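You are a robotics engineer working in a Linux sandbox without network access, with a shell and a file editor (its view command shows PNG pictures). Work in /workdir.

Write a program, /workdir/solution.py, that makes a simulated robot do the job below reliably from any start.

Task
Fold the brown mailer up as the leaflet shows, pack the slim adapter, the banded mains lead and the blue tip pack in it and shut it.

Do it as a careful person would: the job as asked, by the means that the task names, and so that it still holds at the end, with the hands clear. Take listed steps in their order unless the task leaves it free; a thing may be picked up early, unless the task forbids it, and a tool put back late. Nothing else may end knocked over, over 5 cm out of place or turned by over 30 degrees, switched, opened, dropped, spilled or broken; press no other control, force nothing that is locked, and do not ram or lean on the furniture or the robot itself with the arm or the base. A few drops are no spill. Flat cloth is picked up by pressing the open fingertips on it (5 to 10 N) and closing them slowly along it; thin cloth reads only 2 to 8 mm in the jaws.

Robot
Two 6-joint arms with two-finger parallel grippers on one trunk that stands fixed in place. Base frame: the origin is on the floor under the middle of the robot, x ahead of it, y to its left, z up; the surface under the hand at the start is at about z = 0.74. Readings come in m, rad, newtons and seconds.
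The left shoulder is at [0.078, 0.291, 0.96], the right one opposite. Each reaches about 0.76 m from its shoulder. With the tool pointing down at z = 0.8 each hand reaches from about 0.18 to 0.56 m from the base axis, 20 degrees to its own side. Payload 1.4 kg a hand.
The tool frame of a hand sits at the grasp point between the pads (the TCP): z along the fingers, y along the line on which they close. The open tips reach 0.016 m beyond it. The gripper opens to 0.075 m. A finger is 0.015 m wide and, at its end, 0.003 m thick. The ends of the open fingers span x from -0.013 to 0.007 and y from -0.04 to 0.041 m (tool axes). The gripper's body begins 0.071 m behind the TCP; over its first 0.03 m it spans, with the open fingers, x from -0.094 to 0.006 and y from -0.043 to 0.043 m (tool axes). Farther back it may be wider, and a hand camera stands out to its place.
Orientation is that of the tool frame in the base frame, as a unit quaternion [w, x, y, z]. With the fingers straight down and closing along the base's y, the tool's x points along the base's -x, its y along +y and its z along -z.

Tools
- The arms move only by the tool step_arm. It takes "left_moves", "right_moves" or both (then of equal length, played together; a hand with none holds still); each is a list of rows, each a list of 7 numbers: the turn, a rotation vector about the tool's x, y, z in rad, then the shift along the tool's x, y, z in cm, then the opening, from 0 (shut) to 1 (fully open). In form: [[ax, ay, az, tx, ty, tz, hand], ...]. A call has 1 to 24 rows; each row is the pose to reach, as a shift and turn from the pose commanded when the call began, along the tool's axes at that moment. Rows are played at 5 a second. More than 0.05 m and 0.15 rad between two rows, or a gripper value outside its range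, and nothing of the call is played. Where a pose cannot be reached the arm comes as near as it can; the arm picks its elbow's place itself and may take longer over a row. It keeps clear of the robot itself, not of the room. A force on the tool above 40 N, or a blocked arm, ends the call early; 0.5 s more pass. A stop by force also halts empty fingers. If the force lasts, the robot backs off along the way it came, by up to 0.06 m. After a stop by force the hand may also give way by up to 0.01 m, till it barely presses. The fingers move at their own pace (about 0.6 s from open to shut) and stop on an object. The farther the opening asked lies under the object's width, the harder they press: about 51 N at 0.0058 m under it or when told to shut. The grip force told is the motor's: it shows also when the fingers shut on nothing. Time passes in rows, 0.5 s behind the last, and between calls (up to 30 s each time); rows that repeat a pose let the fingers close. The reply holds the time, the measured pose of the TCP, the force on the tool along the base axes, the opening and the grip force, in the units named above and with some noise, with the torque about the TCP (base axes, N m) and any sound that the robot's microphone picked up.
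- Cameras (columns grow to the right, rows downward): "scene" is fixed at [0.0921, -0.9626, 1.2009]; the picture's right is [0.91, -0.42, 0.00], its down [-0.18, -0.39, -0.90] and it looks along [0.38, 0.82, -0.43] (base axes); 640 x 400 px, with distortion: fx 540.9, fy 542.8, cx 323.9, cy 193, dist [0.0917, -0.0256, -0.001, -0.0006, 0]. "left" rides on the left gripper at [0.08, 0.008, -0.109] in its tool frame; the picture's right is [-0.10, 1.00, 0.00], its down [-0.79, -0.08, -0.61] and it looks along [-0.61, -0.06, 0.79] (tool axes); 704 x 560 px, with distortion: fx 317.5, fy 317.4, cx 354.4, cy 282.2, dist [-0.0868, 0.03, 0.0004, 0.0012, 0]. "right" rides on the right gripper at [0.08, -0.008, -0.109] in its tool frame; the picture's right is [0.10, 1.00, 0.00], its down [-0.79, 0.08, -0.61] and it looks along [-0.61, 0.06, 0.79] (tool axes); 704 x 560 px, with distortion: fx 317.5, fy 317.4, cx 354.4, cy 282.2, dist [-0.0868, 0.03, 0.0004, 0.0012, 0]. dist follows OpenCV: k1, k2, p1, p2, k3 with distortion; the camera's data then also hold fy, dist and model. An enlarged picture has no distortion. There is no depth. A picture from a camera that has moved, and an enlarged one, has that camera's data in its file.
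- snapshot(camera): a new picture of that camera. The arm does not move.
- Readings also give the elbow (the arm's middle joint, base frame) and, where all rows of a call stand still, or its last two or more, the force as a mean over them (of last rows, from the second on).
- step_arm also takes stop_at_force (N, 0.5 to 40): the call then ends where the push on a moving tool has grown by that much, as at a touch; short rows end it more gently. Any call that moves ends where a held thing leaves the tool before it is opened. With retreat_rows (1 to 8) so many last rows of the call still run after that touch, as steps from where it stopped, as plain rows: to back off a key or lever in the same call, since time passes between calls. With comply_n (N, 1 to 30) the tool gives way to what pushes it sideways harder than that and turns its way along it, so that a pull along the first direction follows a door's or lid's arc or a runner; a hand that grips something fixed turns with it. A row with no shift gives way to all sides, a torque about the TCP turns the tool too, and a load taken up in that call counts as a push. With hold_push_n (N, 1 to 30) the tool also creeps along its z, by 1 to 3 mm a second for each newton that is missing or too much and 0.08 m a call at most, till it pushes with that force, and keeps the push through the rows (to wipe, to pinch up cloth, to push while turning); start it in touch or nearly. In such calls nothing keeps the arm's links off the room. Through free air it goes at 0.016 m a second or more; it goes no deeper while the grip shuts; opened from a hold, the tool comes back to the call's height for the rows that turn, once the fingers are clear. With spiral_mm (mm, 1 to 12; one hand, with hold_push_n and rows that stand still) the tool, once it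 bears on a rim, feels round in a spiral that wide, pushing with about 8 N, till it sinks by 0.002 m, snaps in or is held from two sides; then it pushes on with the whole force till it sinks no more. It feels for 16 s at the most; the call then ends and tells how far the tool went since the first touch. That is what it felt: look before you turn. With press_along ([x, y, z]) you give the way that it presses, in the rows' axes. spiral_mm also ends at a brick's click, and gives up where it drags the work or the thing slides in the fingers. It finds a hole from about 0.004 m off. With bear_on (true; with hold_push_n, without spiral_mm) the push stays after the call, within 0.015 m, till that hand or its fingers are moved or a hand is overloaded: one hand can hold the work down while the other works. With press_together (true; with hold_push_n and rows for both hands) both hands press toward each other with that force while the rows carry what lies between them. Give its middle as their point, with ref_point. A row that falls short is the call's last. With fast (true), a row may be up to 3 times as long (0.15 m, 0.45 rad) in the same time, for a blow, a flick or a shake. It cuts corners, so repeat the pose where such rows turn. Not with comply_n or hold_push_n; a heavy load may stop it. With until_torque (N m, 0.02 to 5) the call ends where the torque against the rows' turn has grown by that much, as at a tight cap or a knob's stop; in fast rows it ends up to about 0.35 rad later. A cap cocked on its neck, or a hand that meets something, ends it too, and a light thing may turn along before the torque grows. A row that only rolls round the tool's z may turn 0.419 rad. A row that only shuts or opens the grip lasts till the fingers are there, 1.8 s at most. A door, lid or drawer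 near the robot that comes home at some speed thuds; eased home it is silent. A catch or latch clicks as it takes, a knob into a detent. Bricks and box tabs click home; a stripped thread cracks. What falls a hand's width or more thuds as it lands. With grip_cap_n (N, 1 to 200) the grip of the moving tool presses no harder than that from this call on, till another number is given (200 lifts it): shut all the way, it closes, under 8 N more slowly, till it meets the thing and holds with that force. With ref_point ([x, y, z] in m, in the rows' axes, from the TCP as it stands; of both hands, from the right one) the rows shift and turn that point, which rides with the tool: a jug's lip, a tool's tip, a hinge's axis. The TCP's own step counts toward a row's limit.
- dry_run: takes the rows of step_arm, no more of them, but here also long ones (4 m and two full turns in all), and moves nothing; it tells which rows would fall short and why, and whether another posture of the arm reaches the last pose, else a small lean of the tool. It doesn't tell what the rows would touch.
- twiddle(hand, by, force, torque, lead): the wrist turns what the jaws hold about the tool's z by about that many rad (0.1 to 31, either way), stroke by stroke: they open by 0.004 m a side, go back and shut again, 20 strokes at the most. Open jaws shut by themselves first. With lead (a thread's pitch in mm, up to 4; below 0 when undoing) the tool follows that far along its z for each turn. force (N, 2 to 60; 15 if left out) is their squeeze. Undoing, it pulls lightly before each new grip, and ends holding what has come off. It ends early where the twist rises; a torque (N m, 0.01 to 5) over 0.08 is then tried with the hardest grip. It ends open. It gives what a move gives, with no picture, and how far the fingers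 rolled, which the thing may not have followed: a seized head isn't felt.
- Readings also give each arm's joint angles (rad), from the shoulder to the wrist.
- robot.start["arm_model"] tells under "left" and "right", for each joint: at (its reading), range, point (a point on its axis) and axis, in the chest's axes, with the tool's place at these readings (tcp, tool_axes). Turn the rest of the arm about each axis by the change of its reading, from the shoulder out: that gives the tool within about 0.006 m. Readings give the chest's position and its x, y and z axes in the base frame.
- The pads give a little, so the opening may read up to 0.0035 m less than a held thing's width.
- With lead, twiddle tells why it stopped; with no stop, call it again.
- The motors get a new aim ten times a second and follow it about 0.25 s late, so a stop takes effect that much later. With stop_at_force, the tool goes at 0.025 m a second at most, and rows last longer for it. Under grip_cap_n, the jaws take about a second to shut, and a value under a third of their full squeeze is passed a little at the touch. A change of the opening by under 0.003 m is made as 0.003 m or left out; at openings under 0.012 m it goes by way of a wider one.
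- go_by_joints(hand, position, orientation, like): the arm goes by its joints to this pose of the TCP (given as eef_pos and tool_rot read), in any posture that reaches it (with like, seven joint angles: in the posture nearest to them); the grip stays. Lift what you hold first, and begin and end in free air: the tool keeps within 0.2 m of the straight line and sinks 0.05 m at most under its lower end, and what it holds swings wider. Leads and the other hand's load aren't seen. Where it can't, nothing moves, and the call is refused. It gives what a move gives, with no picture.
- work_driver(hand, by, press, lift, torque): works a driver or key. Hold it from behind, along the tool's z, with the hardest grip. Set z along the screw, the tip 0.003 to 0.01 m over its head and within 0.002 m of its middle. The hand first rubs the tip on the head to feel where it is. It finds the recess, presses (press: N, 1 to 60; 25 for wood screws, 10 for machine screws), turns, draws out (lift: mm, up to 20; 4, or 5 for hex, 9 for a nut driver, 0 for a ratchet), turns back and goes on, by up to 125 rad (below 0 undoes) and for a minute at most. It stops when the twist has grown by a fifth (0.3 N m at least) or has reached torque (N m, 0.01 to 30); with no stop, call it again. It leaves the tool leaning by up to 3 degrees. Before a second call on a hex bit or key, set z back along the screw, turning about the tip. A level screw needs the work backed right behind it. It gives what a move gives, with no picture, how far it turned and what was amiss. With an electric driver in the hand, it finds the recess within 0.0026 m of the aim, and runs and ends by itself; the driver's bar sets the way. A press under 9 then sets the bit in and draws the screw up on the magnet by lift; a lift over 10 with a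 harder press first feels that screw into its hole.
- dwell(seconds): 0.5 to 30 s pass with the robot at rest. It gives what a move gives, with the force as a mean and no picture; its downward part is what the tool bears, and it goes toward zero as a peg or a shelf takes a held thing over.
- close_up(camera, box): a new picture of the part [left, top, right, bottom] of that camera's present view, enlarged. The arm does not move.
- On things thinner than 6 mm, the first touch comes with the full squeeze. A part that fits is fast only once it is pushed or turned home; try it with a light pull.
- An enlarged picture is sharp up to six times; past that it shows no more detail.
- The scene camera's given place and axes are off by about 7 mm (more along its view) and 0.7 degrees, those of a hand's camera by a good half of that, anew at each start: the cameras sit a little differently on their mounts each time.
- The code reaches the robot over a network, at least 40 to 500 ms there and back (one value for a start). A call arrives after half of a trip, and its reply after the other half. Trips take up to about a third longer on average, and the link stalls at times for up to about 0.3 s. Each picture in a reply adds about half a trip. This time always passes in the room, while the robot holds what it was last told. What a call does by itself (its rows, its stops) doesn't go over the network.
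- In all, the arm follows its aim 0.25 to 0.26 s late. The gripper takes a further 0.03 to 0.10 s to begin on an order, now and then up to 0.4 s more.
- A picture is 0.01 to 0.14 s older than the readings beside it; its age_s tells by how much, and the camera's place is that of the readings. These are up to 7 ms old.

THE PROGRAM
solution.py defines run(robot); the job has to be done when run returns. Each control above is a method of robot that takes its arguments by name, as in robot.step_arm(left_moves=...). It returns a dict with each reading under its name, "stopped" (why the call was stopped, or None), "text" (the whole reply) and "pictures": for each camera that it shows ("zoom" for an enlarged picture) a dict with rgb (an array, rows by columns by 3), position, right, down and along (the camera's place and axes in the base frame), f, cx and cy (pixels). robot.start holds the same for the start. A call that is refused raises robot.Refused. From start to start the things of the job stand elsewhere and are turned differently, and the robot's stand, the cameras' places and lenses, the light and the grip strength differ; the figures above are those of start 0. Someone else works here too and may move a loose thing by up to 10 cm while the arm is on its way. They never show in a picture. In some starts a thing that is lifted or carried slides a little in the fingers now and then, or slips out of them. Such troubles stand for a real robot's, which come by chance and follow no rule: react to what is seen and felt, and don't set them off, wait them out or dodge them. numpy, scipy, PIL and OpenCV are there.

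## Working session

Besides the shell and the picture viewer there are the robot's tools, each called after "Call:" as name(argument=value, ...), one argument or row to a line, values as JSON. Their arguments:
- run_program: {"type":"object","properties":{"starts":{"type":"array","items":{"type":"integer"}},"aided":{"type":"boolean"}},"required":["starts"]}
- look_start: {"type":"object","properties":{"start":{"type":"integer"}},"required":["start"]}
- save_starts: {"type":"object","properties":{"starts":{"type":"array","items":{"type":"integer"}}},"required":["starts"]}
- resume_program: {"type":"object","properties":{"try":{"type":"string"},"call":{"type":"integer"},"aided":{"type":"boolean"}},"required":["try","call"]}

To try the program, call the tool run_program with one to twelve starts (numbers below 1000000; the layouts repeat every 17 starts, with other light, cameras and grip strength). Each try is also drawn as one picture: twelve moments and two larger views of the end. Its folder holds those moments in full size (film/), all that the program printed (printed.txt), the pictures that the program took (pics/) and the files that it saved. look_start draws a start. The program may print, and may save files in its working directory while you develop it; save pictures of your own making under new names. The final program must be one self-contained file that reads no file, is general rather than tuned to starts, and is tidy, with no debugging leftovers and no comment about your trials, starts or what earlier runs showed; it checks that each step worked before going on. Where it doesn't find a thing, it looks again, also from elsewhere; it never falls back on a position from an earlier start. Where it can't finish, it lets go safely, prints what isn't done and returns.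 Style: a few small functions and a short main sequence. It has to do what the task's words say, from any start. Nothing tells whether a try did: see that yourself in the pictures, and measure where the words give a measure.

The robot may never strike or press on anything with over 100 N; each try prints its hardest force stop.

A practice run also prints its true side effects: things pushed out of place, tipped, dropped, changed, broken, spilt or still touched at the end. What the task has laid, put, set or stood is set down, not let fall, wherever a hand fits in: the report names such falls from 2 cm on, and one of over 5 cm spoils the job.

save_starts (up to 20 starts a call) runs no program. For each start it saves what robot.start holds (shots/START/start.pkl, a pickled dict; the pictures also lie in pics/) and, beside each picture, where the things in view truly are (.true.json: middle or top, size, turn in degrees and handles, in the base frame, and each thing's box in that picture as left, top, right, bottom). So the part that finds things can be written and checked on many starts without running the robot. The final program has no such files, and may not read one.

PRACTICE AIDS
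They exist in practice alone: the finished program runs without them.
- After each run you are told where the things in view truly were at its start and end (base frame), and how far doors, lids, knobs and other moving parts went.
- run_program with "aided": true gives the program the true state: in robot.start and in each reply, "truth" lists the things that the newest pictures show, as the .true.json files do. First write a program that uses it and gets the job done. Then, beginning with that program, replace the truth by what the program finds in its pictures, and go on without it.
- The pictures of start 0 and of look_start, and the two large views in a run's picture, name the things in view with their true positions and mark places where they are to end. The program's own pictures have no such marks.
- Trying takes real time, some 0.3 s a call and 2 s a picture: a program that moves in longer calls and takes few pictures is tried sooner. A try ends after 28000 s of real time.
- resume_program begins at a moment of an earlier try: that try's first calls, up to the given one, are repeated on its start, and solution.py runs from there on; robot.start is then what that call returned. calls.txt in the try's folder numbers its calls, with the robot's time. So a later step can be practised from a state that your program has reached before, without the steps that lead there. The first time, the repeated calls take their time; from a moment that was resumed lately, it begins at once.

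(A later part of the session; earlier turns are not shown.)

```bash
cd /workdir; cat src/e_things.py src/f_setup.py src/g_pack.py
```

```text
# ---------------------------------------------------------------- finding the things and free room

Thing = namedtuple('Thing', 'name size bevel patch berth')   # patch: its white part; berth: its place in the mailer
ADAPTER = Thing('slim adapter', (104, 48, 26), 3, (56, 35), (-46, 2))
LEAD = Thing('banded mains lead', (100, 32, 18), 13, (42, 32), (54, 2))
PACK = Thing('blue tip pack', (55, 40, 18), 0, (0, 0), (8, -15))
THINGS = ADAPTER, LEAD, PACK


def against_table(picture):
    """A picture's brightness and warmth as compared with those of the bare table."""
    clear, grey, warm = (picture.from_above(image, 0, np.arange(260, 600, 8.), np.arange(-500, 560, 8.))
                         for image in (picture.clear, picture.grey, picture.warm))
    plain = (clear > .9) & (np.abs(warm + .02) < .09) & (grey > 80)
    if not plain.any():
        return picture.grey / 150, picture.warm
    return picture.grey / np.median(grey[plain]), picture.warm - np.median(warm[plain])


def bare_table(pictures):
    """The map's cells that most pictures show as bare table."""
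    votes = 0
    for p in pictures:
        light, warm = against_table(p)
        plain = (np.abs(warm) < .07) & (np.abs(p.green) < .05) & (light > .55) & (light < 1.27)
        votes += p.from_above((2 * plain - 1) * p.clear, 0)
    return votes > 0


def thing_evidence(picture, thing):
    """Two images, between -1 and 1: of the thing's own colour and of white."""
    light, warm = against_table(picture)
    if thing is not PACK:
        body = np.minimum((.54 - light - 7 * np.clip(warm + .025, -.06, 0)) / .08, (.22 - np.abs(warm + .1)) / .03)
    else:
        body = np.maximum((-warm * np.maximum(light, .7) - .16) / .06, -1. * (light < 1.25))
    white = np.minimum((light - 1.1) / .1, (.1 - warm) / .03)
    return [(np.clip(image, -1, 1) * picture.clear).astype(np.float32) for image in (body, white)]


def thing_stencil(thing, step):
    """What those two images, seen from above, should show round the thing's middle; a perfect match scores 1."""
    half = int(thing.size[0] / step)
    along, across = np.abs(np.mgrid[-half:half + 1, -half:half + 1]) * 2 * step

    def within(length, width, *_):
        return np.clip((length - along) / step / 2 + .5, 0, 1) * np.clip((width - across) / step / 2 + .5, 0, 1)

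    body, patch = within(*thing.size), within(*thing.patch) * any(thing.patch)
    dark, belt = body - patch, within(*np.add(thing.size, 36)) - body
    belt /= belt.sum()
    stencil = np.dstack([dark / dark.sum() - belt, patch / dark.sum() - belt * patch.max() / 2])
    return cv2.GaussianBlur((stencil / np.abs(stencil).sum()).astype(np.float32), (0, 0), 2.5 / step)


def cover(pose, corners, xs=MAP_X, ys=MAP_Y):
    """The map's cells under a polygon."""
    cells = (carry(pose, np.pad(corners, ((0, 0), (0, 1))))[:, :2] - (xs[0], ys[0])) / (xs[1] - xs[0])
    return cv2.fillPoly(np.zeros((len(xs), len(ys)), np.uint8), [np.round(cells[:, ::-1]).astype(np.int32)], 1) > 0


def oblong(length, width):
    return np.array([(1, 1), (-1, 1), (-1, -1), (1, -1)]) * (length, width) / 2


def footprint(thing, margin):
    return oblong(*np.add(thing.size[:2], 2 * margin))


def guess_thing(cell, pictures, thing):
    """The pose on the map that looks most like the thing."""
    evidence, seen = 0, 0
    for p in pictures:
        body, white = thing_evidence(p, thing)
        evidence += np.dstack([p.from_above(body, thing.size[2] / 2), p.from_above(white, thing.size[2])])
        seen += p.from_above(p.clear, thing.size[2] / 2)
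    evidence /= np.maximum(seen, 1)[..., None]
    for other, place in cell.places.items():
        if {thing, other} == {ADAPTER, LEAD}:
            evidence[cover(place, footprint(other, 4))] = -1
    return best_match(evidence, thing_stencil(thing, CELL), range(0, 180, 6))[1]


def fit_thing(pictures, thing, guess):
    """The pose near the guess at which the thing's shape fits the pictures; None if they don't show it there."""
    cameras, clears = [p.camera() for p in pictures], [p.clear for p in pictures]
    bodies = [thing_evidence(p, thing)[0] for p in pictures]
    shape = np.vstack([oblong(*thing.size[:2] - thing.bevel * cut) for cut in 2 * np.eye(2)])
    belt, top = footprint(thing, 12), thing.size[2]
    patch = oblong(*thing.patch), (top / 2, top) if thing is LEAD else (top,)

    def under(images, pose, corners, heights=(0, top)):
        block = carry(pose, [(x, y, z) for x, y in corners for z in heights])
        return sum(sum_within(image, [p.project(block, camera)]) for p, camera, image in zip(pictures, cameras, images))

    def moved(x):
        return guess @ frame((*x[:2], 0), turn(Z, x[2]))

    def likeness(x):
        return under(bodies, moved(x), shape) - 1.5 * under(bodies, moved(x), *patch)

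    pose = moved(climb(likeness, np.zeros(3), np.array([8, 8, 8]), 4))
    white, inside, around = (np.array([under(images, pose, *part) for images in (bodies, clears)])
                             for part in (patch, [shape], [belt]))
    white, inside, around = (dark / (seen + 50) for dark, seen in (white, inside - white, around - inside))
    return pose if inside > .2 and inside - around > 1 and (white < inside - .5 or thing is PACK) else None


def find_thing(cell, pictures, thing):
    return fit_thing(pictures, thing, guess_thing(cell, pictures, thing))


def agree(a, b, shift, degrees):
    """Whether two poses on the table are alike, but for a half turn."""
    step = inv(a) @ b
    return norm(step[:2, 3]) < shift and abs((heading(step) + 90) % 180 - 90) < degrees


# ---------------------------------------------------------------- getting ready

STATIONS = [on_table(x, y, -90) for x, y in ((385, 0), (380, 20), (372, 40), (368, 60), (365, 80))]
HALF_ROOM = [(200, -150), (285, -90), (285, -50), (385, -50), (385, 90), (280, 120), (185, 150), (172, 250), (110, 335)]
ROOM = HALF_ROOM + mirrored(HALF_ROOM)       # what the blank and the hands need of the table
DRAG_SPOTS = (195, -35), (195, 35), (140, -40), (140, 40), (130, -95), (130, 95)
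WIDE_VIEWS = ((150, -50, 220, aim(-90, 5, 0)), (380, -85, 220, aim(-90, 0, 0)), (340, 20, 220, aim(-90, 5, 20)),
              (240, 0, 200, aim(-20, 20, 5)))
CLOSE_VIEWS = ((150, 0, 160, aim(0, 50, 0)), (130, -60, 110, aim(0, 25, 15)), (200, -10, 100, aim(-90, 45, 20)),
               (160, 40, 120, aim(-90, -5, 30)), (150, 20, 110, aim(-90, 0, 10)))


def tour(cell, views, within):
    """Both hands' pictures from each of these views."""
    pictures = []
    for view in views:
        move(*(hand.to(hand.at(*view, within=within), grip=OPEN, push=0) for hand in cell.hands), pace=BRISK, hold=2)
        pictures += [snapshot(hand) for hand in cell.hands]
        for hand in cell.hands:
            hand.anchor()
    return pictures


def study_blank(cell, views, within):
    """Find the flat blank and use it as a gauge for the arms and cameras; gives the pictures."""
    for shift in (0, 0, 0), (30, 0, 30), (-30, 20, 30):
        pictures = tour(cell, views, within @ frame(shift))
        sightings = sight_all(pictures, find_blank(pictures))
        if all(sum(s.picture.hand is hand for s in sightings) > 1 for hand in cell.hands):
            if calibrate(cell, cell.rounds + [sightings]) < 2:
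                cell.rounds.append(sightings)
                return pictures
    raise Trouble('the flat blank was not found')


def find_things(cell, pictures, things):
    """Note where the things lie, looking again from elsewhere for any that the pictures don't show."""
    for thing in things:
        for shift in (0, 0, 0), (0, -30, 40), (0, 60, 20), None:
            place = find_thing(cell, pictures, thing)
            if place is not None:
                break
            if shift is None:
                raise Trouble(f'the {thing.name} was not found')
            pictures = tour(cell, WIDE_VIEWS[1:3], STATIONS[0] @ frame(shift))
        cell.places[thing] = place


def under_blank(*poses):
    return np.any([cover(pose, panel.corners) for pose in poses for panel in PANELS.values()], 0)


def grown(cells, margin):
    return ndimage.distance_transform_edt(~cells) * CELL <= margin


def survey(cell):
    """Find everything, map the free table and choose the place at which to work."""
    pictures = study_blank(cell, WIDE_VIEWS, STATIONS[0])
    find_things(cell, pictures, (LEAD, ADAPTER, PACK))
    loose = [cover(place, footprint(thing, 22)) for thing, place in cell.places.items()]
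    free = bare_table(pictures) | grown(under_blank(cell.mailer.pose), 12) | np.any(loose, 0)
    cell.taken = ndimage.binary_opening(~free, iterations=1)
    behind = cell.taken & (MAP_X[:, None] > 380)
    cell.station = min(STATIONS, key=lambda station: (behind & cover(station, ROOM)).sum() + station[1, 3] / 20)


def way_of_blank(cell):
    return [between(cell.mailer.pose, cell.station, share) for share in np.linspace(0, 1, 7)]


def on_blank(hand, spot, blank, z=1):
    """The pose of a finger on a spot of the blank; the tool stays square to the robot."""
    return frame(hand.at(*spot, z, np.eye(3), within=blank)[:3, 3],
                 hand.at(0, 0, 0, aim(0, 10, 0), within=hand.cell.station)[:3, :3])


def drag_spot(hand, way):
    """The spot of the blank that the hand reaches best all along the way."""
    return max(DRAG_SPOTS, key=lambda spot: min(hand.slack(on_blank(hand, spot, blank)) for blank in way))


def drag_blank(cell):
    """Slide the flat blank to the working place with a fingertip of each hand."""
    way, hands = way_of_blank(cell), cell.hands
    paths = {h: [on_blank(h, drag_spot(h, way), blank) for blank in way] for h in hands}

    def left_to_go(hand):
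        return (paths[hand][-1] - hand.pose())[:3, 3] * (1, 1, 0)

    def pull(hand):
        ahead = (-hand.side, 1, 1) * (left_to_go(hand) @ way[0][:3, :3])
        return 5 * ahead / max(norm(ahead), 10) - 8 * Z

    move(*(h.to(*(frame(z * Z) @ paths[h][0] for z in (110, 16)), grip=0) for h in hands), pace=BRISK, hold=0)
    move(*(h.to(paths[h][0]) for h in hands), pace=6, hold=0)
    move(*(h.to(push=-8 * Z) for h in hands), least=3, hold=0)
    move(*(h.to(push=pull(h)) for h in hands), least=2, hold=0)
    move(*(h.to(*paths[h][1:]) for h in hands), pace=10)
    for _ in range(3):
        if max(norm(left_to_go(h)) for h in hands) > 3:
            move(*(h.to(frame(np.clip(left_to_go(h), -15, 15)) @ h.goal()) for h in hands), pace=6)
    move(*(h.to(paths[h][-1], push=0, relax=True) for h in hands), least=3, hold=0)
    move(*(h.to(frame(120 * Z) @ h.goal()) for h in hands), hold=0)


def square_blank(cell):
    """Bring the blank to the working place, with the loose things out of the way."""
    for _ in range(4):
        clear_room(cell)
        if not agree(cell.mailer.pose, cell.station, 10, 2.5):
            drag_blank(cell)
        study_blank(cell, CLOSE_VIEWS, cell.station)
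        if agree(cell.mailer.pose, cell.station, 12, 3):
            return
    raise Trouble('the blank would not slide into place')


# ---------------------------------------------------------------- carrying things

Grasp = namedtuple('Grasp', 'hand thing way_round along lean tilt')
CARRY_HEIGHT = 105


def packing_grasp(hand, thing, way_round=0):
    """The grasp that fits in the mailer: across the thing's near end, leaning toward the lid."""
    return Grasp(hand, thing, way_round, -25 * (thing.size[0] > OPEN), 15, 0)


def awkwardness(grasp):
    change = np.subtract(grasp[3:], packing_grasp(*grasp[:2])[3:])
    return np.abs(change) @ (.3, 1, 3) + grasp.way_round % 180 / 5


def span(grasp):
    return grasp.thing.size[0 if grasp.way_round % 180 else 1]


def holding(grasp, place, height=0):
    """The pose that holds a thing this high over a place whose x runs along the thing."""
    hand, thing, way_round, along, lean, tilt = grasp
    return hand.at(0, along, thing.size[2] / 2 - 3 + abs(tilt) / 4 + height, turn(Y, tilt) @ aim(-90, 0, lean),
                   within=place @ frame(rotation=turn(Z, way_round - 90)))


def ease(grasp, place):
    return min(grasp.hand.slack(holding(grasp, place, height)) for height in (0, CARRY_HEIGHT))


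def choose_grasp(cell, thing):
    """The plainest grasp that reaches the thing with some room to spare."""
    place, long = cell.places[thing], thing.size[0] > OPEN
    hand = cell.left if place[1, 3] > cell.station[1, 3] else cell.right
    kinds = product(range(0, 360, 180 if long else 90), (-25, 0, 25) if long else (0,), range(-15, 46, 10),
                    (0, 8, -8, 15, -15))
    eases = {grasp: ease(grasp, place) for grasp in (Grasp(hand, thing, *kind) for kind in kinds)}
    best = max(eases, key=lambda grasp: 500 * min(eases[grasp], .15) + eases[grasp] - awkwardness(grasp))
    if eases[best] < .02:
        raise Trouble(f'the {thing.name} is out of reach')
    return best


def holds(grasp):
    return abs(grasp.hand.width - span(grasp)) < 5


def note(cell, thing, place):
    """Remember where a thing was seen, or forget its place if it was not."""
    cell.places.pop(thing, None)
    if place is not None:
        cell.places[thing] = place


def close_in(grasp):
    """Come down on a thing, watching it on the way, and grip it. False if it is not where it was thought to be."""
    hand, thing, cell = grasp.hand, grasp.thing, grasp.hand.cell
    for height, pace, slip in (CARRY_HEIGHT, BRISK, 25), (40, 20, 10), (0, 12, 8):
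        place = cell.places[thing]
        hand.go(holding(grasp, place, height), grip=min(OPEN, span(grasp) + 28), push=0, pace=pace, hold=2)
        seen = fit_thing([snapshot(hand)], thing, place)
        if seen is None or not agree(seen, place, slip, slip):
            hand.go(holding(grasp, place, CARRY_HEIGHT), pace=BRISK)
            note(cell, thing, find_thing(cell, [snapshot(hand)], thing))
            return False
        if height:
            cell.places[thing] = seen
    hand.go(grip=0, squeeze=30, hold=6)
    if not holds(grasp):
        hand.go(grip=OPEN, hold=3)
        hand.go(holding(grasp, place, CARRY_HEIGHT))
    return holds(grasp)


def pick(cell, thing):
    """Find the thing and lift it; gives the grasp, or None if that failed."""
    if thing not in cell.places:
        rest(*cell.hands)
        find_things(cell, tour(cell, WIDE_VIEWS[:2], STATIONS[0]), [thing])
        rest(*cell.hands)
    grasp = choose_grasp(cell, thing)
    if close_in(grasp):
        del cell.places[thing]
        grasp.hand.go(frame(30 * Z) @ grasp.hand.goal(), hold=0)
        return grasp._replace(way_round=grasp.way_round % 180)


def set_down(grasp, place, *way):
    """Carry the held thing along a way, lower it to its place and let go; whether it is then seen there."""
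    hand, thing, cell = grasp.hand, grasp.thing, grasp.hand.cell
    hand.go(*way, holding(grasp, place, 60), pace=BRISK)
    if not holds(grasp):
        hand.go(holding(grasp, place, CARRY_HEIGHT), grip=OPEN, pace=BRISK)
        return False
    hand.go(holding(grasp, place, 15), holding(grasp, place, -1), pace=10)
    hand.go(grip=span(grasp) + 8, hold=3)
    hand.go(holding(grasp, place, 30), frame(-10 * X) @ holding(grasp, place, CARRY_HEIGHT))
    seen = fit_thing([snapshot(hand)], thing, place)
    note(cell, thing, seen)
    return seen is not None and agree(seen, place, 14, 12)


def needed_room(cell):
    return cover(cell.station, ROOM) | grown(under_blank(*way_of_blank(cell)), 10)


def parking_place(cell, grasp):
    """A free spot beside the working room that the hand reaches with ease."""
    others = [cover(place, footprint(thing, 15)) for thing, place in cell.places.items()]
    blocked = np.any([grown(cell.taken, 10), needed_room(cell), *others], 0) | (MAP_X[:, None] < 260)
    away = np.hypot(MAP_X[:, None] - 380, MAP_Y - 340 * grasp.hand.side)
    evidence = (-1. * blocked - away / 2e4 - (away > 210)).astype(np.float32)
    stencil = cover(np.eye(4), oblong(max(grasp.thing.size[0] + 20, 90), 90), *[CELL * np.arange(-25, 26)] * 2)

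    def merit(score, place):
        later = max(ease(packing_grasp(*grasp[:2], way_round), place) for way_round in (0, 180))
        return score - abs(heading(place)) / 2e4 + min(ease(grasp, place), later, .25)

    found = [best_match(evidence + 3, (stencil / stencil.sum()).astype(np.float32), [yaw]) for yaw in range(-180, 180, 30)]
    return max(found, key=lambda pair: merit(*pair))[1]


def park(cell, thing):
    """Set a thing down out of the way, where it is easy to take again."""
    for _ in range(6):
        grasp = pick(cell, thing)
        if grasp:
            place = parking_place(cell, grasp)
            if set_down(grasp, place, frame(40 * Z) @ grasp.hand.goal()):
                return
    raise Trouble(f'the {thing.name} could not be moved aside')


def clear_room(cell):
    """Park what lies in the way of the folding, or could not be packed from where it lies."""
    for thing in THINGS:
        in_the_way = (cover(cell.places[thing], footprint(thing, 0)) & needed_room(cell)).any()
        if in_the_way or awkwardness(choose_grasp(cell, thing)):
            park(cell, thing)
            move(*(h.to(h.at(*WIDE_VIEWS[0], within=cell.station), grip=OPEN) for h in cell.hands), pace=BRISK)


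def pack(cell, thing):
    """Lay a thing in its place in the mailer, keeping in front of the standing lid."""
    for _ in range(6):
        hand = choose_grasp(cell, thing).hand if thing in cell.places else None
        if hand:
            hand.go(hand.at(290, -50, 130, aim(-90, 0, 20)), pace=BRISK, hold=0)
        grasp = pick(cell, thing)
        if not grasp:
            continue
        hand, berth = grasp.hand, cell.mailer.pose @ frame((*thing.berth, CARD), turn(Z, 90))
        beside = hand.at(290, -45, CARRY_HEIGHT + 8, aim(-90, 0, grasp.lean + 5))
        done = set_down(grasp, berth, frame(80 * Z) @ hand.goal(), beside,
                        holding(grasp, berth @ frame(-15 * X), CARRY_HEIGHT))
        hand.go(hand.at(200, -50, 125, aim(-90, 0, 20)), pace=BRISK, hold=0)
        rest(hand)
        if done:
            return
    raise Trouble(f'the {thing.name} could not be packed')
```

```bash
cd /workdir; cat src/h_fold.py src/i_lid.py src/z_cell.py
```

```text
# ---------------------------------------------------------------- folding

def rest_pose(hand):
    return hand.at(180, -45, 200, aim(-85, 8, 6), within=hand.cell.station)


def rest(*hands):
    move(*(hand.to(rest_pose(hand), grip=OPEN, push=0) for hand in hands), pace=BRISK)


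def press(hand, x, y, tool, force):
    """Hold the card down with shut fingers."""
    hand.go(hand.at(x, y, 22, tool), pace=BRISK, hold=0)
    hand.go(hand.at(x, y, 1, tool), pace=6, hold=0)
    hand.go(push=-force * Z, least=3, hold=0)


def lift(hand, height):
    hand.go(push=0, relax=True, least=2, hold=0)
    hand.go(frame(height * Z) @ hand.goal(), hold=0)


def brace(helper, hold, push, share=.7):
    """The holding hand's leg: it takes up what the other hand pushes sideways."""
    return helper.to(push=hold + share * np.array([push[0], -push[1], 0, 0, 0, 0]))


def feel_table(hand, pose):
    """Touch the table under this pose; gives the shift that lets the fingertip skim over it."""
    hand.go(frame(15 * Z) @ pose, hold=0)
    hand.go(frame(-6 * Z) @ pose, pace=7)
    return frame(((hand.pose() - pose)[2, 3] + 3) * Z)


def prise(hand, edge, inward, tool, rise, weight=16, squeeze=5.5, ahead=0):
    """Give a flat panel its first bend: pinch its edge off the table and roll over the fingertip that stands on it."""
    inward = np.array([*inward, 0.])
    finger = FINGER * np.sign(tool[:, 1] @ inward)
    x, y = edge + (OPEN - 6 - 3 * hand.cell.attempt) * inward[:2]

    def stand(z, tilt):
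        return hand.at(x, y, z, turn(np.cross(Z, inward), tilt) @ tool, finger)

    force = ahead * inward - weight * Z
    hand.go(stand(50, -3), stand(22, -3), grip=OPEN, pace=BRISK, hold=0)
    hand.go(stand(0, -3), pace=6)
    hand.go(push=np.r_[force, np.cross(finger * tool[:, 1], force)], least=3, hold=0)
    hand.go(stand(0, -2), grip=0, squeeze=squeeze, least=4, hold=2)
    finger *= .85
    hand.go(stand(0, rise), pace=(20, 3.4))
    hand.go(grip=OPEN, push=0, least=2, hold=0)
    hand.go(stand(25, rise), stand(70, 0), pace=BRISK, hold=0)


def prise_flap(hand):
    prise(hand, (244.3, 0), (-1, 0), aim(-90, 0, 10), 40)


def prise_back_ear(hand):
    prise(hand, (160, 90), (-1, 0), aim(-90, 0, 26), 34)


def prise_front(hand):
    prise(hand, (60, -132), (0, 1), aim(0, 8, 0), 33, weight=20, squeeze=8.5, ahead=3)


def sweep(hand, hinge, outward, tool, finger, upto, force, hold, radius=50, stride=15, inward=2.5, slide=45):
    """Swing a panel up round its hinge with a fingertip under it, pushing harder wherever it stalls."""
    outward, angle = np.array(outward, float), None
    for _ in range(20):
        tip, before = hand.where(finger), angle
        out, up = (tip[:2] - hinge) @ outward, tip[2] - 1.5
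        angle, reach = np.degrees(np.arctan2(up, out)), np.hypot(out, up)
        if angle > upto - 4:
            return
        if before is not None and angle < before + .6 * stride:
            force += 1
        pull, reach = (inward, reach) if angle < slide else (0, max(radius, reach - 4))
        cos, sin = polar(min(angle + stride, upto))
        push = np.r_[-outward * (force * sin + pull * cos), force * cos - pull * sin]
        move(hand.to(hand.at(*(hinge + outward * reach * cos), 1.5 + reach * sin, tool, finger), push=push),
             brace(hand.other, hold, push), pace=12)
    raise Trouble('a panel would not swing up')


def raise_front(hand):
    """Swing the front wall up by its edge or, if a finger fits under it, right over; it springs back part way."""
    helper, holder = hand.other, aim(-90, 25, 0)
    out, up = polar(hand.cell.mailer.angles['front'], 68)
    low = up < 28
    tool = aim(0, 22, 8 if low else 15)

    def under(out, z):
        return hand.at(42, -64 - out, z, tool, FINGER)

    move(hand.to(under(out + 8, up + 50), grip=OPEN), helper.to(helper.at(45, 20, 80, holder), grip=0),
         squeeze=200, pace=BRISK, hold=0)
    press(helper, 35, 17, holder, 22)
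    hold = helper.order.push
    skim = feel_table(hand, under(out + 8, 0)) if low else frame((up - 22) * Z)
    hand.go(skim @ under(out + 8, 0), pace=12, hold=0)
    hand.go(skim @ under(out - 6, 0), push=3 * Y, pace=8)
    if low:
        sweep(hand, (42, -64), (0, -1), tool, FINGER, 85, 4, hold, inward=3.5, slide=60)
    else:
        sweep(hand, (42, -64), (0, -1), tool, FINGER, 125, 4, hold, slide=0)
        move(hand.to(under(*polar(148, 50)), push=(0, 4, -8)), helper.to(push=hold), pace=10, hold=3)
        hand.go(under(*polar(120, 52)), push=0, hold=0)
    move(hand.to(under(2, 55), under(25, 60), under(45, 62), under(50, 110), push=0), helper.to(push=hold), hold=0)
    lift(helper, 100)


def fold_front_ear(hand):
    """Sweep a front ear round until it lies against the front wall and pinch it there; it springs back square."""
    helper, holder = hand.other, aim(-90, 12, 3)

    def behind(x, y, z, grip):
        return hand.at(x, y, z, aim(0, 28, 10), -grip / 2)

    move(hand.to(behind(140, -112, 95, 0), behind(140, -112, 24, 0), grip=0),
         helper.to(helper.at(40, -45, 100, holder), helper.at(40, -50, 20, holder), grip=0), pace=BRISK, hold=0)
    press(helper, 40, -55.5, holder, 18)
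    for x, y, grip in (140, -85, 0), (142, -62, 30), (132, -38, 60), (106, -24, 75), (85, -26, 75), (68, -36, 75):
        hand.go(behind(x, y, 24, grip), grip=grip, pace=12)
        if hand.where(-grip / 2)[0] > x + 25:
            raise Trouble('a front ear jammed')
    hand.go(hand.at(62, -48, 26, aim(0, 28, 0), -FINGER / 2), grip=FINGER, hold=2)
    hand.go(hand.at(62, -63, 26, aim(0, 28, 0)), grip=0, squeeze=15, hold=3)
    hand.go(grip=45, hold=2)
    hand.go(behind(72, -34, 24, OPEN), behind(88, -26, 24, OPEN), behind(118, -26, 24, OPEN), grip=OPEN, hold=0)
    hand.go(behind(135, -26, 100, OPEN), pace=BRISK, hold=0)
    lift(helper, 100)


def fold_back_ear(hand):
    """Fold a back ear over while the back wall still lies flat; it springs back to upright."""
    helper, tool, holder = hand.other, aim(-80, 35, 33), aim(-90, 20, 10)

    def beside(x, z):
        return hand.at(x, 88, z, tool)

    move(hand.to(beside(168, 100), beside(168, 60), grip=0),
         helper.to(helper.at(60, 40, 120, holder), helper.at(30, 98, 60, holder), grip=0),
         squeeze=200, pace=BRISK, hold=0)
    press(helper, 30, 98, holder, 16)
    hold = helper.order.push
    skim = feel_table(hand, beside(171, 0))
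    hand.go(*(skim @ beside(x, 0) for x in (170, 165, 152)), push=-X, pace=8)
    sweep(hand, (100, 88), (1, 0), tool, 0, 150, 2, hold, radius=42, stride=22, inward=1, slide=30)
    move(hand.to(beside(58, 13), push=-3 * Z), helper.to(push=hold), pace=10)
    hand.go(beside(70, 35), beside(100, 45), beside(115, 45), beside(125, 100), push=0)
    lift(helper, 100)


def raise_back(hand):
    """Lift the back wall by one ear and then the other; this hand stays on, holding the wall up and the floor down."""
    helper = hand.other

    def ear(who, wall, lean, y=102, z=38, inward=0):
        along, up = polar(wall)
        return who.at(99, 64 + (y - 64) * along - z * up, 1.5 + (y - 64) * up + z * along, aim(-90, inward, lean))

    move(helper.to(ear(helper, 0, 14, z=85), grip=41), hand.to(hand.at(120, 10, 110, aim(-90, 10, 5)), grip=41),
         pace=BRISK, hold=0)
    helper.go(ear(helper, 0, 8), pace=12)
    helper.go(grip=0, squeeze=200, hold=4)
    helper.go(push=-5 * Z, least=2, hold=0)
    helper.go(*(ear(helper, wall, wall + 8) for wall in (15, 30, 45)), push=(0, 0, -6, 280), pace=(20, 4))
    hand.go(ear(hand, 45, 0, 110, 78), pace=BRISK, hold=0)
    hand.go(ear(hand, 45, -1), pace=12)
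    hand.go(grip=0, hold=4)
    move(helper.to(push=0), hand.to(push=(0, 0, -6, 280)), least=2, hold=0)
    helper.go(grip=FINGER, hold=2)
    helper.go(ear(helper, 45, 50, z=80), helper.at(150, -10, 120, aim(-90, 20, 25)), pace=BRISK, hold=0)
    hand.go(*(ear(hand, wall, wall - 46) for wall in (60, 75, 90)), push=(0, 0, -8, 280), pace=(20, 4))
    hand.go(ear(hand, 90, 44, inward=5), push=(0, 0, -14, 100), least=3)


def right_front(hand):
    """Push the front wall a little past upright, so that its ears lie flat on the floor."""
    tool = aim(0, 25, 15)
    hand.go(hand.at(90, -100, 110, tool), hand.at(70, -100, 50, tool), grip=0, pace=BRISK, hold=0)
    hand.go(hand.at(70, -64, 50, tool), push=1.5 * Y, pace=10)
    hand.go(hand.at(70, -100, 50, tool), hand.at(110, -90, 120, tool), push=0, hold=0)


def roll_wall(hand, weight):
    """Raise a side flap, fork its inner wall over the ears and down, and squeeze the two walls together."""
    helper = hand.other

    def flap(x, z, lean, finger=0, back=24):
        return hand.at(x, -12, z, aim(-90, lean, back), finger)

    def work(pose, push, grip=None, **how):
        push = np.array([push[0], 0, push[1]])
        move(hand.to(pose, grip=grip, push=push), brace(helper, hold, push, 1.1), **how)

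    move(hand.to(flap(200, 110, 30), flap(258, 50, 55, back=10), grip=0),
         helper.to(push=np.r_[0, 0, -weight, helper.order.push[3:]]), pace=BRISK, hold=0)
    hold = helper.order.push
    hand.go(flap(256, 15, 55, back=10), flap(250, 7, 55, back=10), pace=12)
    work(flap(228, 8, 55, back=10), (-.5, .7), pace=8)
    for angle, radius, back in (20, 122, 12), (42, 116, 16), (62, 112, 20), (78, 112, 24):
        out, up = polar(angle, radius)
        work(flap(103 + out, up, 55, back=back), polar(angle + 90, 1.6), pace=12)
    hand.go(flap(122, 114, 60, FINGER), grip=OPEN, ramp=True, pace=8)
    for x, force in (140, -2), (122, -3), (107, -3.5):
        work(flap(x, 50, 60, -FINGER), (force, 0), pace=12)
    for lean, grip, z, push in ((55, 50, 56, (-3, -2)), (48, 30, 60, (-3, -5)), (38, 19, 61, (-3, -8)),
                                (22, 17, 55, (-2, -10)), (10, 17, 44, (-1, -10)), (2, 19, 26, (-1, -6))):
        work(flap(105, z, lean, -grip / 2), push, grip, ramp=True, squeeze=200, pace=(8, 4.6), least=3)
    work(flap(100, 20, 0), (0, -3), 0, squeeze=200, least=2, hold=4)


def click_wall(hand):
    """Tip the rolled wall inward, so that its tabs drop into their slots."""
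    hand.go(push=-8 * Z, grip=0, squeeze=20, least=2, hold=0)
    for lean in 8, 15:
        hand.go(hand.at(100 + polar(lean, 25)[1], -12, 19, aim(-90, -lean, 24)), hold=2)
    hand.go(hand.at(100, -12, 22, aim(-90, 0, 24)), push=0, least=2, hold=0)
    hand.go(grip=FINGER, hold=2)


def hold_wall(hand):
    """Hold the mailer down by a rolled side wall."""
    hand.go(hand.at(100, -5, 25, aim(-90, 0, 24)), hold=0)
    hand.go(grip=0, squeeze=200, hold=3)
    hand.go(push=-10 * Z, least=2, hold=0)


def let_go_ear(hand):
    hand.go(push=0, least=2, hold=0)
    hand.go(grip=FINGER, hold=2)
    hand.go(hand.at(105, 0, 95, aim(-90, 5, 40)), hand.at(150, -12, 125, aim(-90, 20, 24)), pace=BRISK)


def let_go_wall(hand):
    hand.go(push=0, least=2, hold=0)
    hand.go(grip=FINGER, hold=2)
    hand.go(hand.at(100, -12, 100, aim(-90, 0, 24)), pace=BRISK, hold=0)
    rest(hand)


# ---------------------------------------------------------------- the lid

def on_lid(panel, x, y, z=1.5, **angles):
    """Where a point of the flat blank lies when the back wall stands, with the lid's creases at these angles."""
    return carry(panel_poses({'back': 90, **angles})[panel], (x, y, z))


def astride(hand, panel, x, y, slant, **angles):
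    """The pose that holds a panel of the lid at this point, the fingers lying along it at a slant."""
    along = np.array([*-polar(slant)[::-1], 0])
    tool = panel_poses({'back': 90, **angles})[panel][:3, :3] @ np.stack([np.cross(Z, along), Z, along], 1)
    return hand.at(*on_lid(panel, x, y, **angles), tool)


def bend_wings(*hands):
    """Take both wings and bend them in as far as the hands can."""
    def wing(hand, angle, x=125):
        return astride(hand, 'right wing', x, 200 + .55 * (x - 125), 60, **{'right wing': angle})

    move(*(h.to(h.at(210, 0, 185, aim(0, 50, 10)), wing(h, 5, 185), grip=52) for h in hands), pace=BRISK, hold=0)
    move(*(h.to(wing(h, 5)) for h in hands), pace=12)
    move(*(h.to(grip=0) for h in hands), squeeze=200, hold=3)
    move(*(h.to(*(wing(h, angle) for angle in (20, 35, 50, 65)), push=(0, 0, -2, 0, 0, -160)) for h in hands), hold=0)
    for hand in hands:
        hand.go(*(wing(hand, angle) for angle in (80, 96, 112)))
        hand.go(*(wing(hand, angle) for angle in (96, 80, 62)), push=0, pace=(20, 8), hold=0)
    move(*(h.to(grip=30) for h in hands), hold=2)
    move(*(h.to(wing(h, 62, 175), h.at(165, 15, 170, aim(-45, 55, 20))) for h in hands), pace=BRISK, hold=0)


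def crease_wings(*hands):
    """Push both wings over onto the lid and pinch them there; they spring back square."""
    def jaws(x, ahead, grip, push=None, **how):
        move(*(h.to(h.at(x, 62.5 - ahead, 142.5, aim(0, 55, 0), grip / 2), grip=grip, push=push) for h in hands),
             ramp=True, **how)

    jaws(160, 33, 60, pace=BRISK, hold=0)
    jaws(122, 33, 55, pace=12)
    for x, ahead, grip, force in (100, 37, 52, 2), (85, 36, 44, 3.5), (66, 30, 35, 3), (64, 12, 16, 1):
        jaws(x, ahead, grip, -force * X, pace=8, least=3)
    move(*(h.to(h.at(64, 61, 142.5, aim(0, 55, 0)), grip=0, push=0) for h in hands), squeeze=25, hold=4)
    jaws(66, 36, 44, squeeze=200, least=3, hold=0)
    jaws(125, 40, 55, pace=15, hold=0)
    move(*(h.to(h.at(190, 0, 170, aim(-30, 40, 15))) for h in hands), pace=BRISK, hold=0)


def bend_tuck(hand):
    """Take the tuck from above and bend it forward."""
    def tuck(angle, y=288):
        return astride(hand, 'tuck', 30, y, 28, tuck=angle)

    hand.go(hand.at(170, -40, 220, aim(-45, 15, 22)), hand.at(70, 10, 290, aim(0, 25, 20)), tuck(10, 330),
            grip=OPEN, pace=BRISK, hold=0)
    hand.go(tuck(10), pace=12)
    hand.go(grip=0, squeeze=200, hold=3)
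    hand.go(tuck(30), tuck(50), tuck(74), push=(0, 0, -4, 120), pace=(20, 4.6))
    hand.go(tuck(38), push=0, hold=0)
    hand.go(grip=FINGER, hold=2)
    hand.go(tuck(38, 335), hand.at(190, -20, 230, aim(-10, 30, 30)), pace=BRISK, hold=0)


def lower_lid(hand):
    """Draw the lid down by its tuck, fold the tuck under and slip it in behind the front wall."""
    helper, stop = hand.other, aim(-75, 52, -12)

    def on_tuck(lid, tuck, back, grip, off=0):
        return hand.at(*on_lid('tuck', 15, 298, off, lid=lid, tuck=tuck), aim(0, 20, back), grip / 2)

    def draw(lid, tuck, back, grip, push):
        move(hand.to(on_tuck(lid, tuck, back, grip), grip=grip, push=(0, *push)),
             helper.to(push=-max(0, push[0] - 2) * Y), ramp=True, pace=8)

    move(hand.to(hand.at(130, 0, 265, aim(0, 25, 18)), on_tuck(0, 35, 16, 0, -22), grip=0), helper.to(grip=0),
         pace=BRISK, hold=0)
    hand.go(on_tuck(0, 35, 16, 0, -5), pace=10)
    for step in (8, 46, 12, 0, (-1, -1.5)), (25, 48, 10, 0, (-.5, -2)), (45, 52, 10, OPEN, (0, -2)):
        draw(*step)
    helper.go(helper.at(160, 55, 125, aim(-60, 45, 5)), helper.at(100, 84, 85, aim(-75, 52, -5)),
              helper.at(-5, 84, 35, stop), pace=BRISK, hold=0)
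    helper.go(helper.at(-5, 69, 25, stop), pace=10)
    for step in (50, 70, 10, OPEN, (3, -3)), (52, 90, 15, OPEN, (4, -3)), (54, 106, 15, OPEN, (4, -3)):
        draw(*step)
    for y, z, back, push in (-53, 92, 6, (3, -3)), (-54, 88, 0, (1, -6)), (-62, 84, 0, (0, -7)):
        move(hand.to(hand.at(15, y, z, aim(0, 20, back), FINGER), push=(0, *push)), helper.to(push=0), pace=8)
    hand.go(hand.at(15, -66, 150, aim(0, 20, 0), FINGER), push=0, pace=10)
    helper.go(helper.at(-5, 84, 35, stop), helper.at(100, 84, 95, aim(-75, 52, -5)),
              helper.at(160, 55, 125, aim(-60, 45, 5)), pace=BRISK, hold=0)


def press_lid(hand):
    """Press the lid home."""
    tool = aim(0, 20, 10)
    hand.go(hand.at(25, -30, 135, tool), grip=0, pace=BRISK, hold=2)
    for y, z, force in (-34, 98, 2), (-38, 85, 3), (-40, 75, 4), (-40, 70, 6), (-40, 70, 12):
        hand.go(hand.at(25, y, z, tool), push=-force * Z, pace=8)
    hand.go(push=-2 * Z, least=3)
    hand.go(hand.at(25, -40, 120, tool), push=0, pace=8)


# ---------------------------------------------------------------- the job

class Cell:
    """The robot with its two hands, and what is known of the mailer."""

    def __init__(self, robot):
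        self.robot, self.reply, self.mailer = robot, robot.start, Mailer()
        self.left, self.right = Hand(self, 'left'), Hand(self, 'right')
        self.hands = self.left, self.right
        self.rounds = []          # sightings of the flat blank
        self.places = {}          # where each thing was last seen
        self.taken = None         # the map's cells that are not free table
        self.station = None       # the pose at which the mailer is folded
        self.attempt = 0          # how often the present step has been tried before

    def call(self, control, **arguments):
        try:
            reply = getattr(self.robot, control)(**arguments)
        except self.robot.Refused as refusal:
            raise Trouble(str(refusal))
        if 'left_eef_pos' in reply:
            self.reply = reply
        return reply
```

```bash
cd /workdir; cat dev/harness.py dev/h_truth.py dev/mk.py dev/off.py dev/mv.py dev/show.py
```

```text
# ================= dev harness (never part of the final program)
import pickle,time,traceback,sys
np.set_printoptions(precision=1,suppress=True,linewidth=200)
class D: log=[]; tag=''; calls=0; truth={}; G=np.eye(4); states={}; moves=[]; t0=time.time()
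_call=Cell.call
def call(self,control,**k):
    r=_call(self,control,**k); D.calls+=1
    for t in r.get('truth') or []: D.truth['brown mailer tuck flap' if 'tuck' in t['name'] else t['name']]=t
    D.fresh=r.get('truth')
    if r.get('stopped'): print('  STOP',D.tag,D.calls,r['stopped'][:70])
    if 'heard' in r.get('text',''): print('  ',D.tag,D.calls,r['text'][r['text'].index('heard'):][:40].split('\n')[0])
    if 'out of reach' in r.get('text',''): print('  SHORT',D.tag,D.calls,r['text'][r['text'].index('out of reach')-11:][:170].split('\n')[0])
    if control=='step_arm': D.moves.append((D.tag,D.calls,r['t'],{h.name:dict(where=h.where(),width=h.width,force=r[h.name+'_contact_force']) for h in self.hands if h.name+'_moves' in k}))
    return r
Cell.call=call
_snapshot=snapshot
def snapshot(hand):
    p=_snapshot(hand); c=hand.cell
    D.log.append(dict(tag=D.tag,call=D.calls,hand=hand.name,shot=dict(p.shot,rgb=cv2.imencode('.png',p.shot['rgb'],[cv2.IMWRITE_PNG_COMPRESSION,1])[1]),q=p.joints,width=p.width,truth=D.fresh,errors=hand.errors.copy(),mount=hand.given_mount,pose=c.mailer.pose.copy(),angles=dict(c.mailer.angles),G=D.G,places={t.name:v for t,v in c.places.items()}))
    return p
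_move=move
def move(*legs,**k):
    _move(*legs,**k); m=D.moves[-1][3]
    for l in legs:
        h=l.hand
        if h.name in m: m[h.name].update(miss=(inv(h.cell.mailer.pose)@h.pose()-inv(h.cell.mailer.pose)@h.goal())[:3,3]*(-h.side,1,1),dq=h.joints()-h.order.goal,travel=h.order.travel,push=h.order.push,how=k)
def xyyaw(T): return np.r_[T[:2,3],heading(T)]
def true_pose():
    m=D.truth['brown mailer']; yaw=m['yaw']; a,b=(D.truth.get(f'brown mailer {s} outer wall') for s in('left','right'))
    if a and b:
        d=np.subtract(b['pivot'],a['pivot']); y=np.degrees(np.arctan2(d[1],d[0])); yaw=np.clip(y,yaw-.5,yaw+.5)
    return on_table(*(1000*np.array(m['centre'][:2])),yaw)
NAMES={n:'brown mailer '+{'front':'front wall','back':'back wall','tuck':'tuck flap'}.get(n,n.replace('wing','lid wing')) for n in list(PANELS)[1:]}
def true_angles(): return {n:D.truth[v]['now'] for n,v in NAMES.items() if v in D.truth}
def short(n): return ''.join(w[0] for w in n.split())+('g' if 'wing' in n else '')
def fmt(A,ref): return ' '.join(f'{short(n)}{v:.0f}' for n,v in A.items() if abs(v-ref.get(n,0))>2.5)
def save_state(c,i):
    D.states[i]=dict(call=D.calls,hands={h.name:{k:(tuple(v) if k=='order' else v) for k,v in vars(h).items() if k!='cell'} for h in c.hands},pose=c.mailer.pose,angles=dict(c.mailer.angles),places={t.name:v for t,v in c.places.items()},taken=None if c.taken is None else np.packbits(c.taken),station=c.station,G=D.G,truth=dict(D.truth))
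def load_state(robot,S):
    c=Cell.__new__(Cell); c.robot,c.reply,c.mailer=robot,robot.start,Mailer(); c.rounds=[]; c.attempt=0
    for n,v in S['hands'].items():
        h=Hand.__new__(Hand); vars(h).update(v,cell=c); h.order=Order(*h.order); setattr(c,n,h)
    c.hands=c.left,c.right; c.mailer.pose,c.mailer.angles=S['pose'],S['angles']; c.places={t:S['places'][t.name] for t in THINGS if t.name in S['places']}
    c.taken=None if S['taken'] is None else np.unpackbits(S['taken'])[:len(MAP_X)*len(MAP_Y)].reshape(len(MAP_X),-1)>0
    c.station=S['station']; D.G=S['G']; D.calls=S['call']; D.truth=S['truth']; return c
def dump(): pickle.dump(D.log,open('log.pkl','wb')); pickle.dump(D.states,open('states.pkl','wb')); pickle.dump(D.moves,open('moves.pkl','wb'))
def tlook(c,*hands):
    before=dict(c.mailer.angles)
    for h in hands: snapshot(h); h.anchor()
    snapshot_scene=c.call('snapshot',camera='scene') if SCENE else None
    T=D.G@true_pose(); d=xyyaw(inv(c.mailer.pose)@T); c.mailer.pose=T; c.mailer.angles.update(true_angles())
    for e in D.log[-len(hands):]: e['true']=(T,dict(c.mailer.angles))
    print(D.tag,D.calls,d,fmt(c.mailer.angles,before))
SCENE=False
def steps(c):
    L,R=c.hands
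    def S(f,*a,look=(L,R),r=True):
        def g():
            f(*a)
            if r: rest(L,R)
            if look: tlook(c,*look)
        return f.__name__+':'+''.join(h.name[0] for h in a if hasattr(h,'name')),g
    def gauge(): D.G=c.mailer.pose@inv(true_pose()); print('station',xyyaw(c.station),'at',xyyaw(c.mailer.pose),'gauge',xyyaw(c.mailer.pose)-xyyaw(true_pose()),len(c.rounds),[len(r) for r in c.rounds])
    def half_rest(h): rest(h); tlook(c,h)
    out=[S(survey,c,look=None,r=False),S(square_blank,c,look=None),S(gauge,r=False)]
    for h in R,L: out+=[S(prise_flap,h),S(prise_back_ear,h)]
    out+=[S(prise_front,R),S(raise_front,R),S(raise_front,R),S(fold_front_ear,R),S(fold_front_ear,L),S(fold_back_ear,R),S(fold_back_ear,L)]
    N=dict(look=None,r=False)
    out+=[S(raise_back,L,**N),S(half_rest,R,**N),S(right_front,R,**N),S(half_rest,R,**N),S(roll_wall,R,20,**N),S(click_wall,R,**N),S(hold_wall,R,**N),S(let_go_ear,L,**N),S(half_rest,L,**N),S(roll_wall,L,16,**N),S(let_go_wall,R,**N),S(click_wall,L,**N),S(let_go_wall,L)]
    out+=[S(pack,c,t) for t in THINGS]+[S(bend_wings,L,R),S(crease_wings,L,R),S(bend_tuck,R),S(lower_lid,R),S(press_lid,R)]
    return out
_set_down=set_down
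def set_down(g,place,*way):
    ok=_set_down(g,place,*way); t=D.truth.get(g.thing.name); c=g.hand.cell
    G=c.mailer.pose@inv(true_pose()); T=G@on_table(*(1000*np.array(t['centre'][:2])),t['yaw'])
    print(' ',g.thing.name[:6],g[2:],ok,'aim',xyyaw(place),'true off',xyyaw(inv(place)@T),'seen off',xyyaw(inv(place)@c.places[g.thing]) if g.thing in c.places else None); return ok
_close_in=close_in
def close_in(g):
    ok=_close_in(g)
    if not ok: print('  close_in failed',g.thing.name,D.calls,round(g.hand.width))
    return ok
_drag=drag_blank
def drag_blank(c):
    a=true_pose(); d=xyyaw(inv(c.mailer.pose)@c.station); _drag(c); snapshot(c.left); print('  drag',d,'went',xyyaw(inv(a)@true_pose()))
_cal=calibrate
def calibrate(c,r):
    m=_cal(c,r); print('  cal',round(m,2),[len(a) for a in r]); return m
def run(robot):
    c=Cell(robot) if STATE is None else load_state(robot,STATE)
    try:
        for i,(tag,g) in list(enumerate(steps(c)))[FIRST:LAST]:
            D.tag=f'{i}.{tag}'; save_state(c,i); g()
        save_state(c,i+1)
    except Exception: print('FAIL',D.tag,D.calls,[f"{f.name}:{f.lineno}" for f in traceback.extract_tb(sys.exc_info()[2])][2:],repr(sys.exc_info()[1]))
    dump(); print('t',round(c.reply['t']),'calls',D.calls,'real',round(time.time()-D.t0))
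"""usage: mk.py HARNESS [first last [run]]  -> solution.py ; 'final' for the plain program"""
import sys,glob,pickle
src=''.join(open(f).read() for f in sorted(glob.glob('/workdir/src/[a-z]_*.py'))); a=sys.argv[1:]
if a[0]!='final':
    first,last=(int(a[1]),int(a[2])) if len(a)>1 else (0,99); st=None
    if len(a)>3: st=pickle.load(open(glob.glob(f'/workdir/runs/{a[3]}/states.pkl')[0],'rb'))[first]; print('resume at call',st['call'])
    src+=open('/workdir/dev/harness.py').read()+f'FIRST,LAST={first},{last}\nSTATE=pickle.loads({pickle.dumps(st)!r})\n'+open(f'/workdir/dev/h_{a[0]}.py').read()
compile(src,'s','exec'); open('/workdir/solution.py','w').write(src)
"""offline helpers: exec this file to load the program's parts and logged pictures"""
import sys,glob,pickle,time,numpy as np
from show import grid
np.set_printoptions(precision=2,suppress=True,linewidth=200,legacy='1.25')
exec(''.join(open(f).read() for f in sorted(glob.glob('/workdir/src/[a-z]_*.py'))))
class FakeRobot:
    Refused=RuntimeError
    def __init__(s,start): s.start=start
def cell_for(start=0): return Cell(FakeRobot(pickle.load(open('/workdir/shots/0/start.pkl','rb'))))
def rgb_of(e): return e['shot']['rgb'] if e['shot']['rgb'].ndim==3 else cv2.imdecode(e['shot']['rgb'],1)
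def pic(c,e):
    h=getattr(c,e['hand']); h.errors,h.given_mount=e['errors'].copy(),e['mount']; c.reply=dict(c.reply,**{h.name+'_gripper_width':e['width']/1000})
    p=Picture(h,dict(e['shot'],rgb=rgb_of(e))); p.joints=e['q']; p.tag=e['tag']; p.truth=e.get('truth')
    c.mailer.pose,c.mailer.angles=e['pose'].copy(),dict(e['angles']); c.places={t:e['places'][t.name] for t in THINGS if t.name in e['places']}; return p
def load(run): return cell_for(),pickle.load(open(glob.glob(f'/workdir/runs/{run}')[0]+'/log.pkl','rb'))
def xyyaw(T): return np.r_[T[:2,3],heading(T)]
def truth_of(e,name):
    t={t['name']:t for t in e['truth']}.get(name); return None if t is None else on_table(*(1000*np.array(t['centre'][:2])),t['yaw'])
def draw(p,camera,angles,k=2):
    im=cv2.resize(p.shot['rgb'],None,fx=k,fy=k,interpolation=cv2.INTER_CUBIC)
    for u,v in outline(p,camera,angles)[2]: cv2.circle(im,(int(k*u+k/2),int(k*v+k/2)),k,(0,255,0),-1)
    cs,_=cv2.findContours(p.clear.astype(np.uint8),cv2.RETR_LIST,cv2.CHAIN_APPROX_SIMPLE); cv2.drawContours(im,[k*c for c in cs],-1,(255,0,0),1)
    return im[:410*k]
import sys,pickle,glob,numpy as np
np.set_printoptions(precision=0,suppress=True,linewidth=200)
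I=lambda a:','.join(str(int(round(v))) for v in a)
for m in pickle.load(open(glob.glob(f'/workdir/runs/{sys.argv[1]}/moves.pkl')[0],'rb')):
    if (int(sys.argv[2])<=m[1]<=int(sys.argv[3]) if len(sys.argv)>3 else m[0].startswith(sys.argv[2])): print(m[1],*[f"{h[0]}({I(v['where'])}) e({I(v.get('miss',[]))}) w{v['width']:.1f} F({I(v['force'])})" for h,v in m[3].items()])
import sys,pickle,glob,numpy as np,cv2
from PIL import Image
def grid(ims,cols,w,labels=None):
    out=[]
    for i,m in enumerate(ims):
        m=cv2.resize(np.ascontiguousarray(m),(w,int(m.shape[0]*w/m.shape[1])),interpolation=cv2.INTER_AREA)
        if labels: cv2.putText(m,str(labels[i]),(4,16),0,.5,(255,255,0),1)
        out.append(m)
    H=max(m.shape[0] for m in out); out=[np.pad(m,((0,H-m.shape[0]),(0,0),(0,0))) for m in out]; out+=[0*out[0]]*(-len(out)%cols)
    Image.fromarray(np.vstack([np.hstack(out[i:i+cols]) for i in range(0,len(out),cols)])).save('/workdir/pics/a.png')
if __name__=='__main__':
    L=pickle.load(open(glob.glob(f'/workdir/runs/{sys.argv[1]}/log.pkl')[0],'rb')); L=eval('L'+sys.argv[4]) if len(sys.argv)>4 else L
    grid([cv2.imdecode(e['shot']['rgb'],1)[:430] for e in L],int(sys.argv[2]),int(sys.argv[3]),[f"{e['tag']} {e['hand']}" for e in L])
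```

```bash
cd /workdir; python3 dev/mk.py truth; wc -l solution.py; nproc
```

```text
1501 solution.py
2
```

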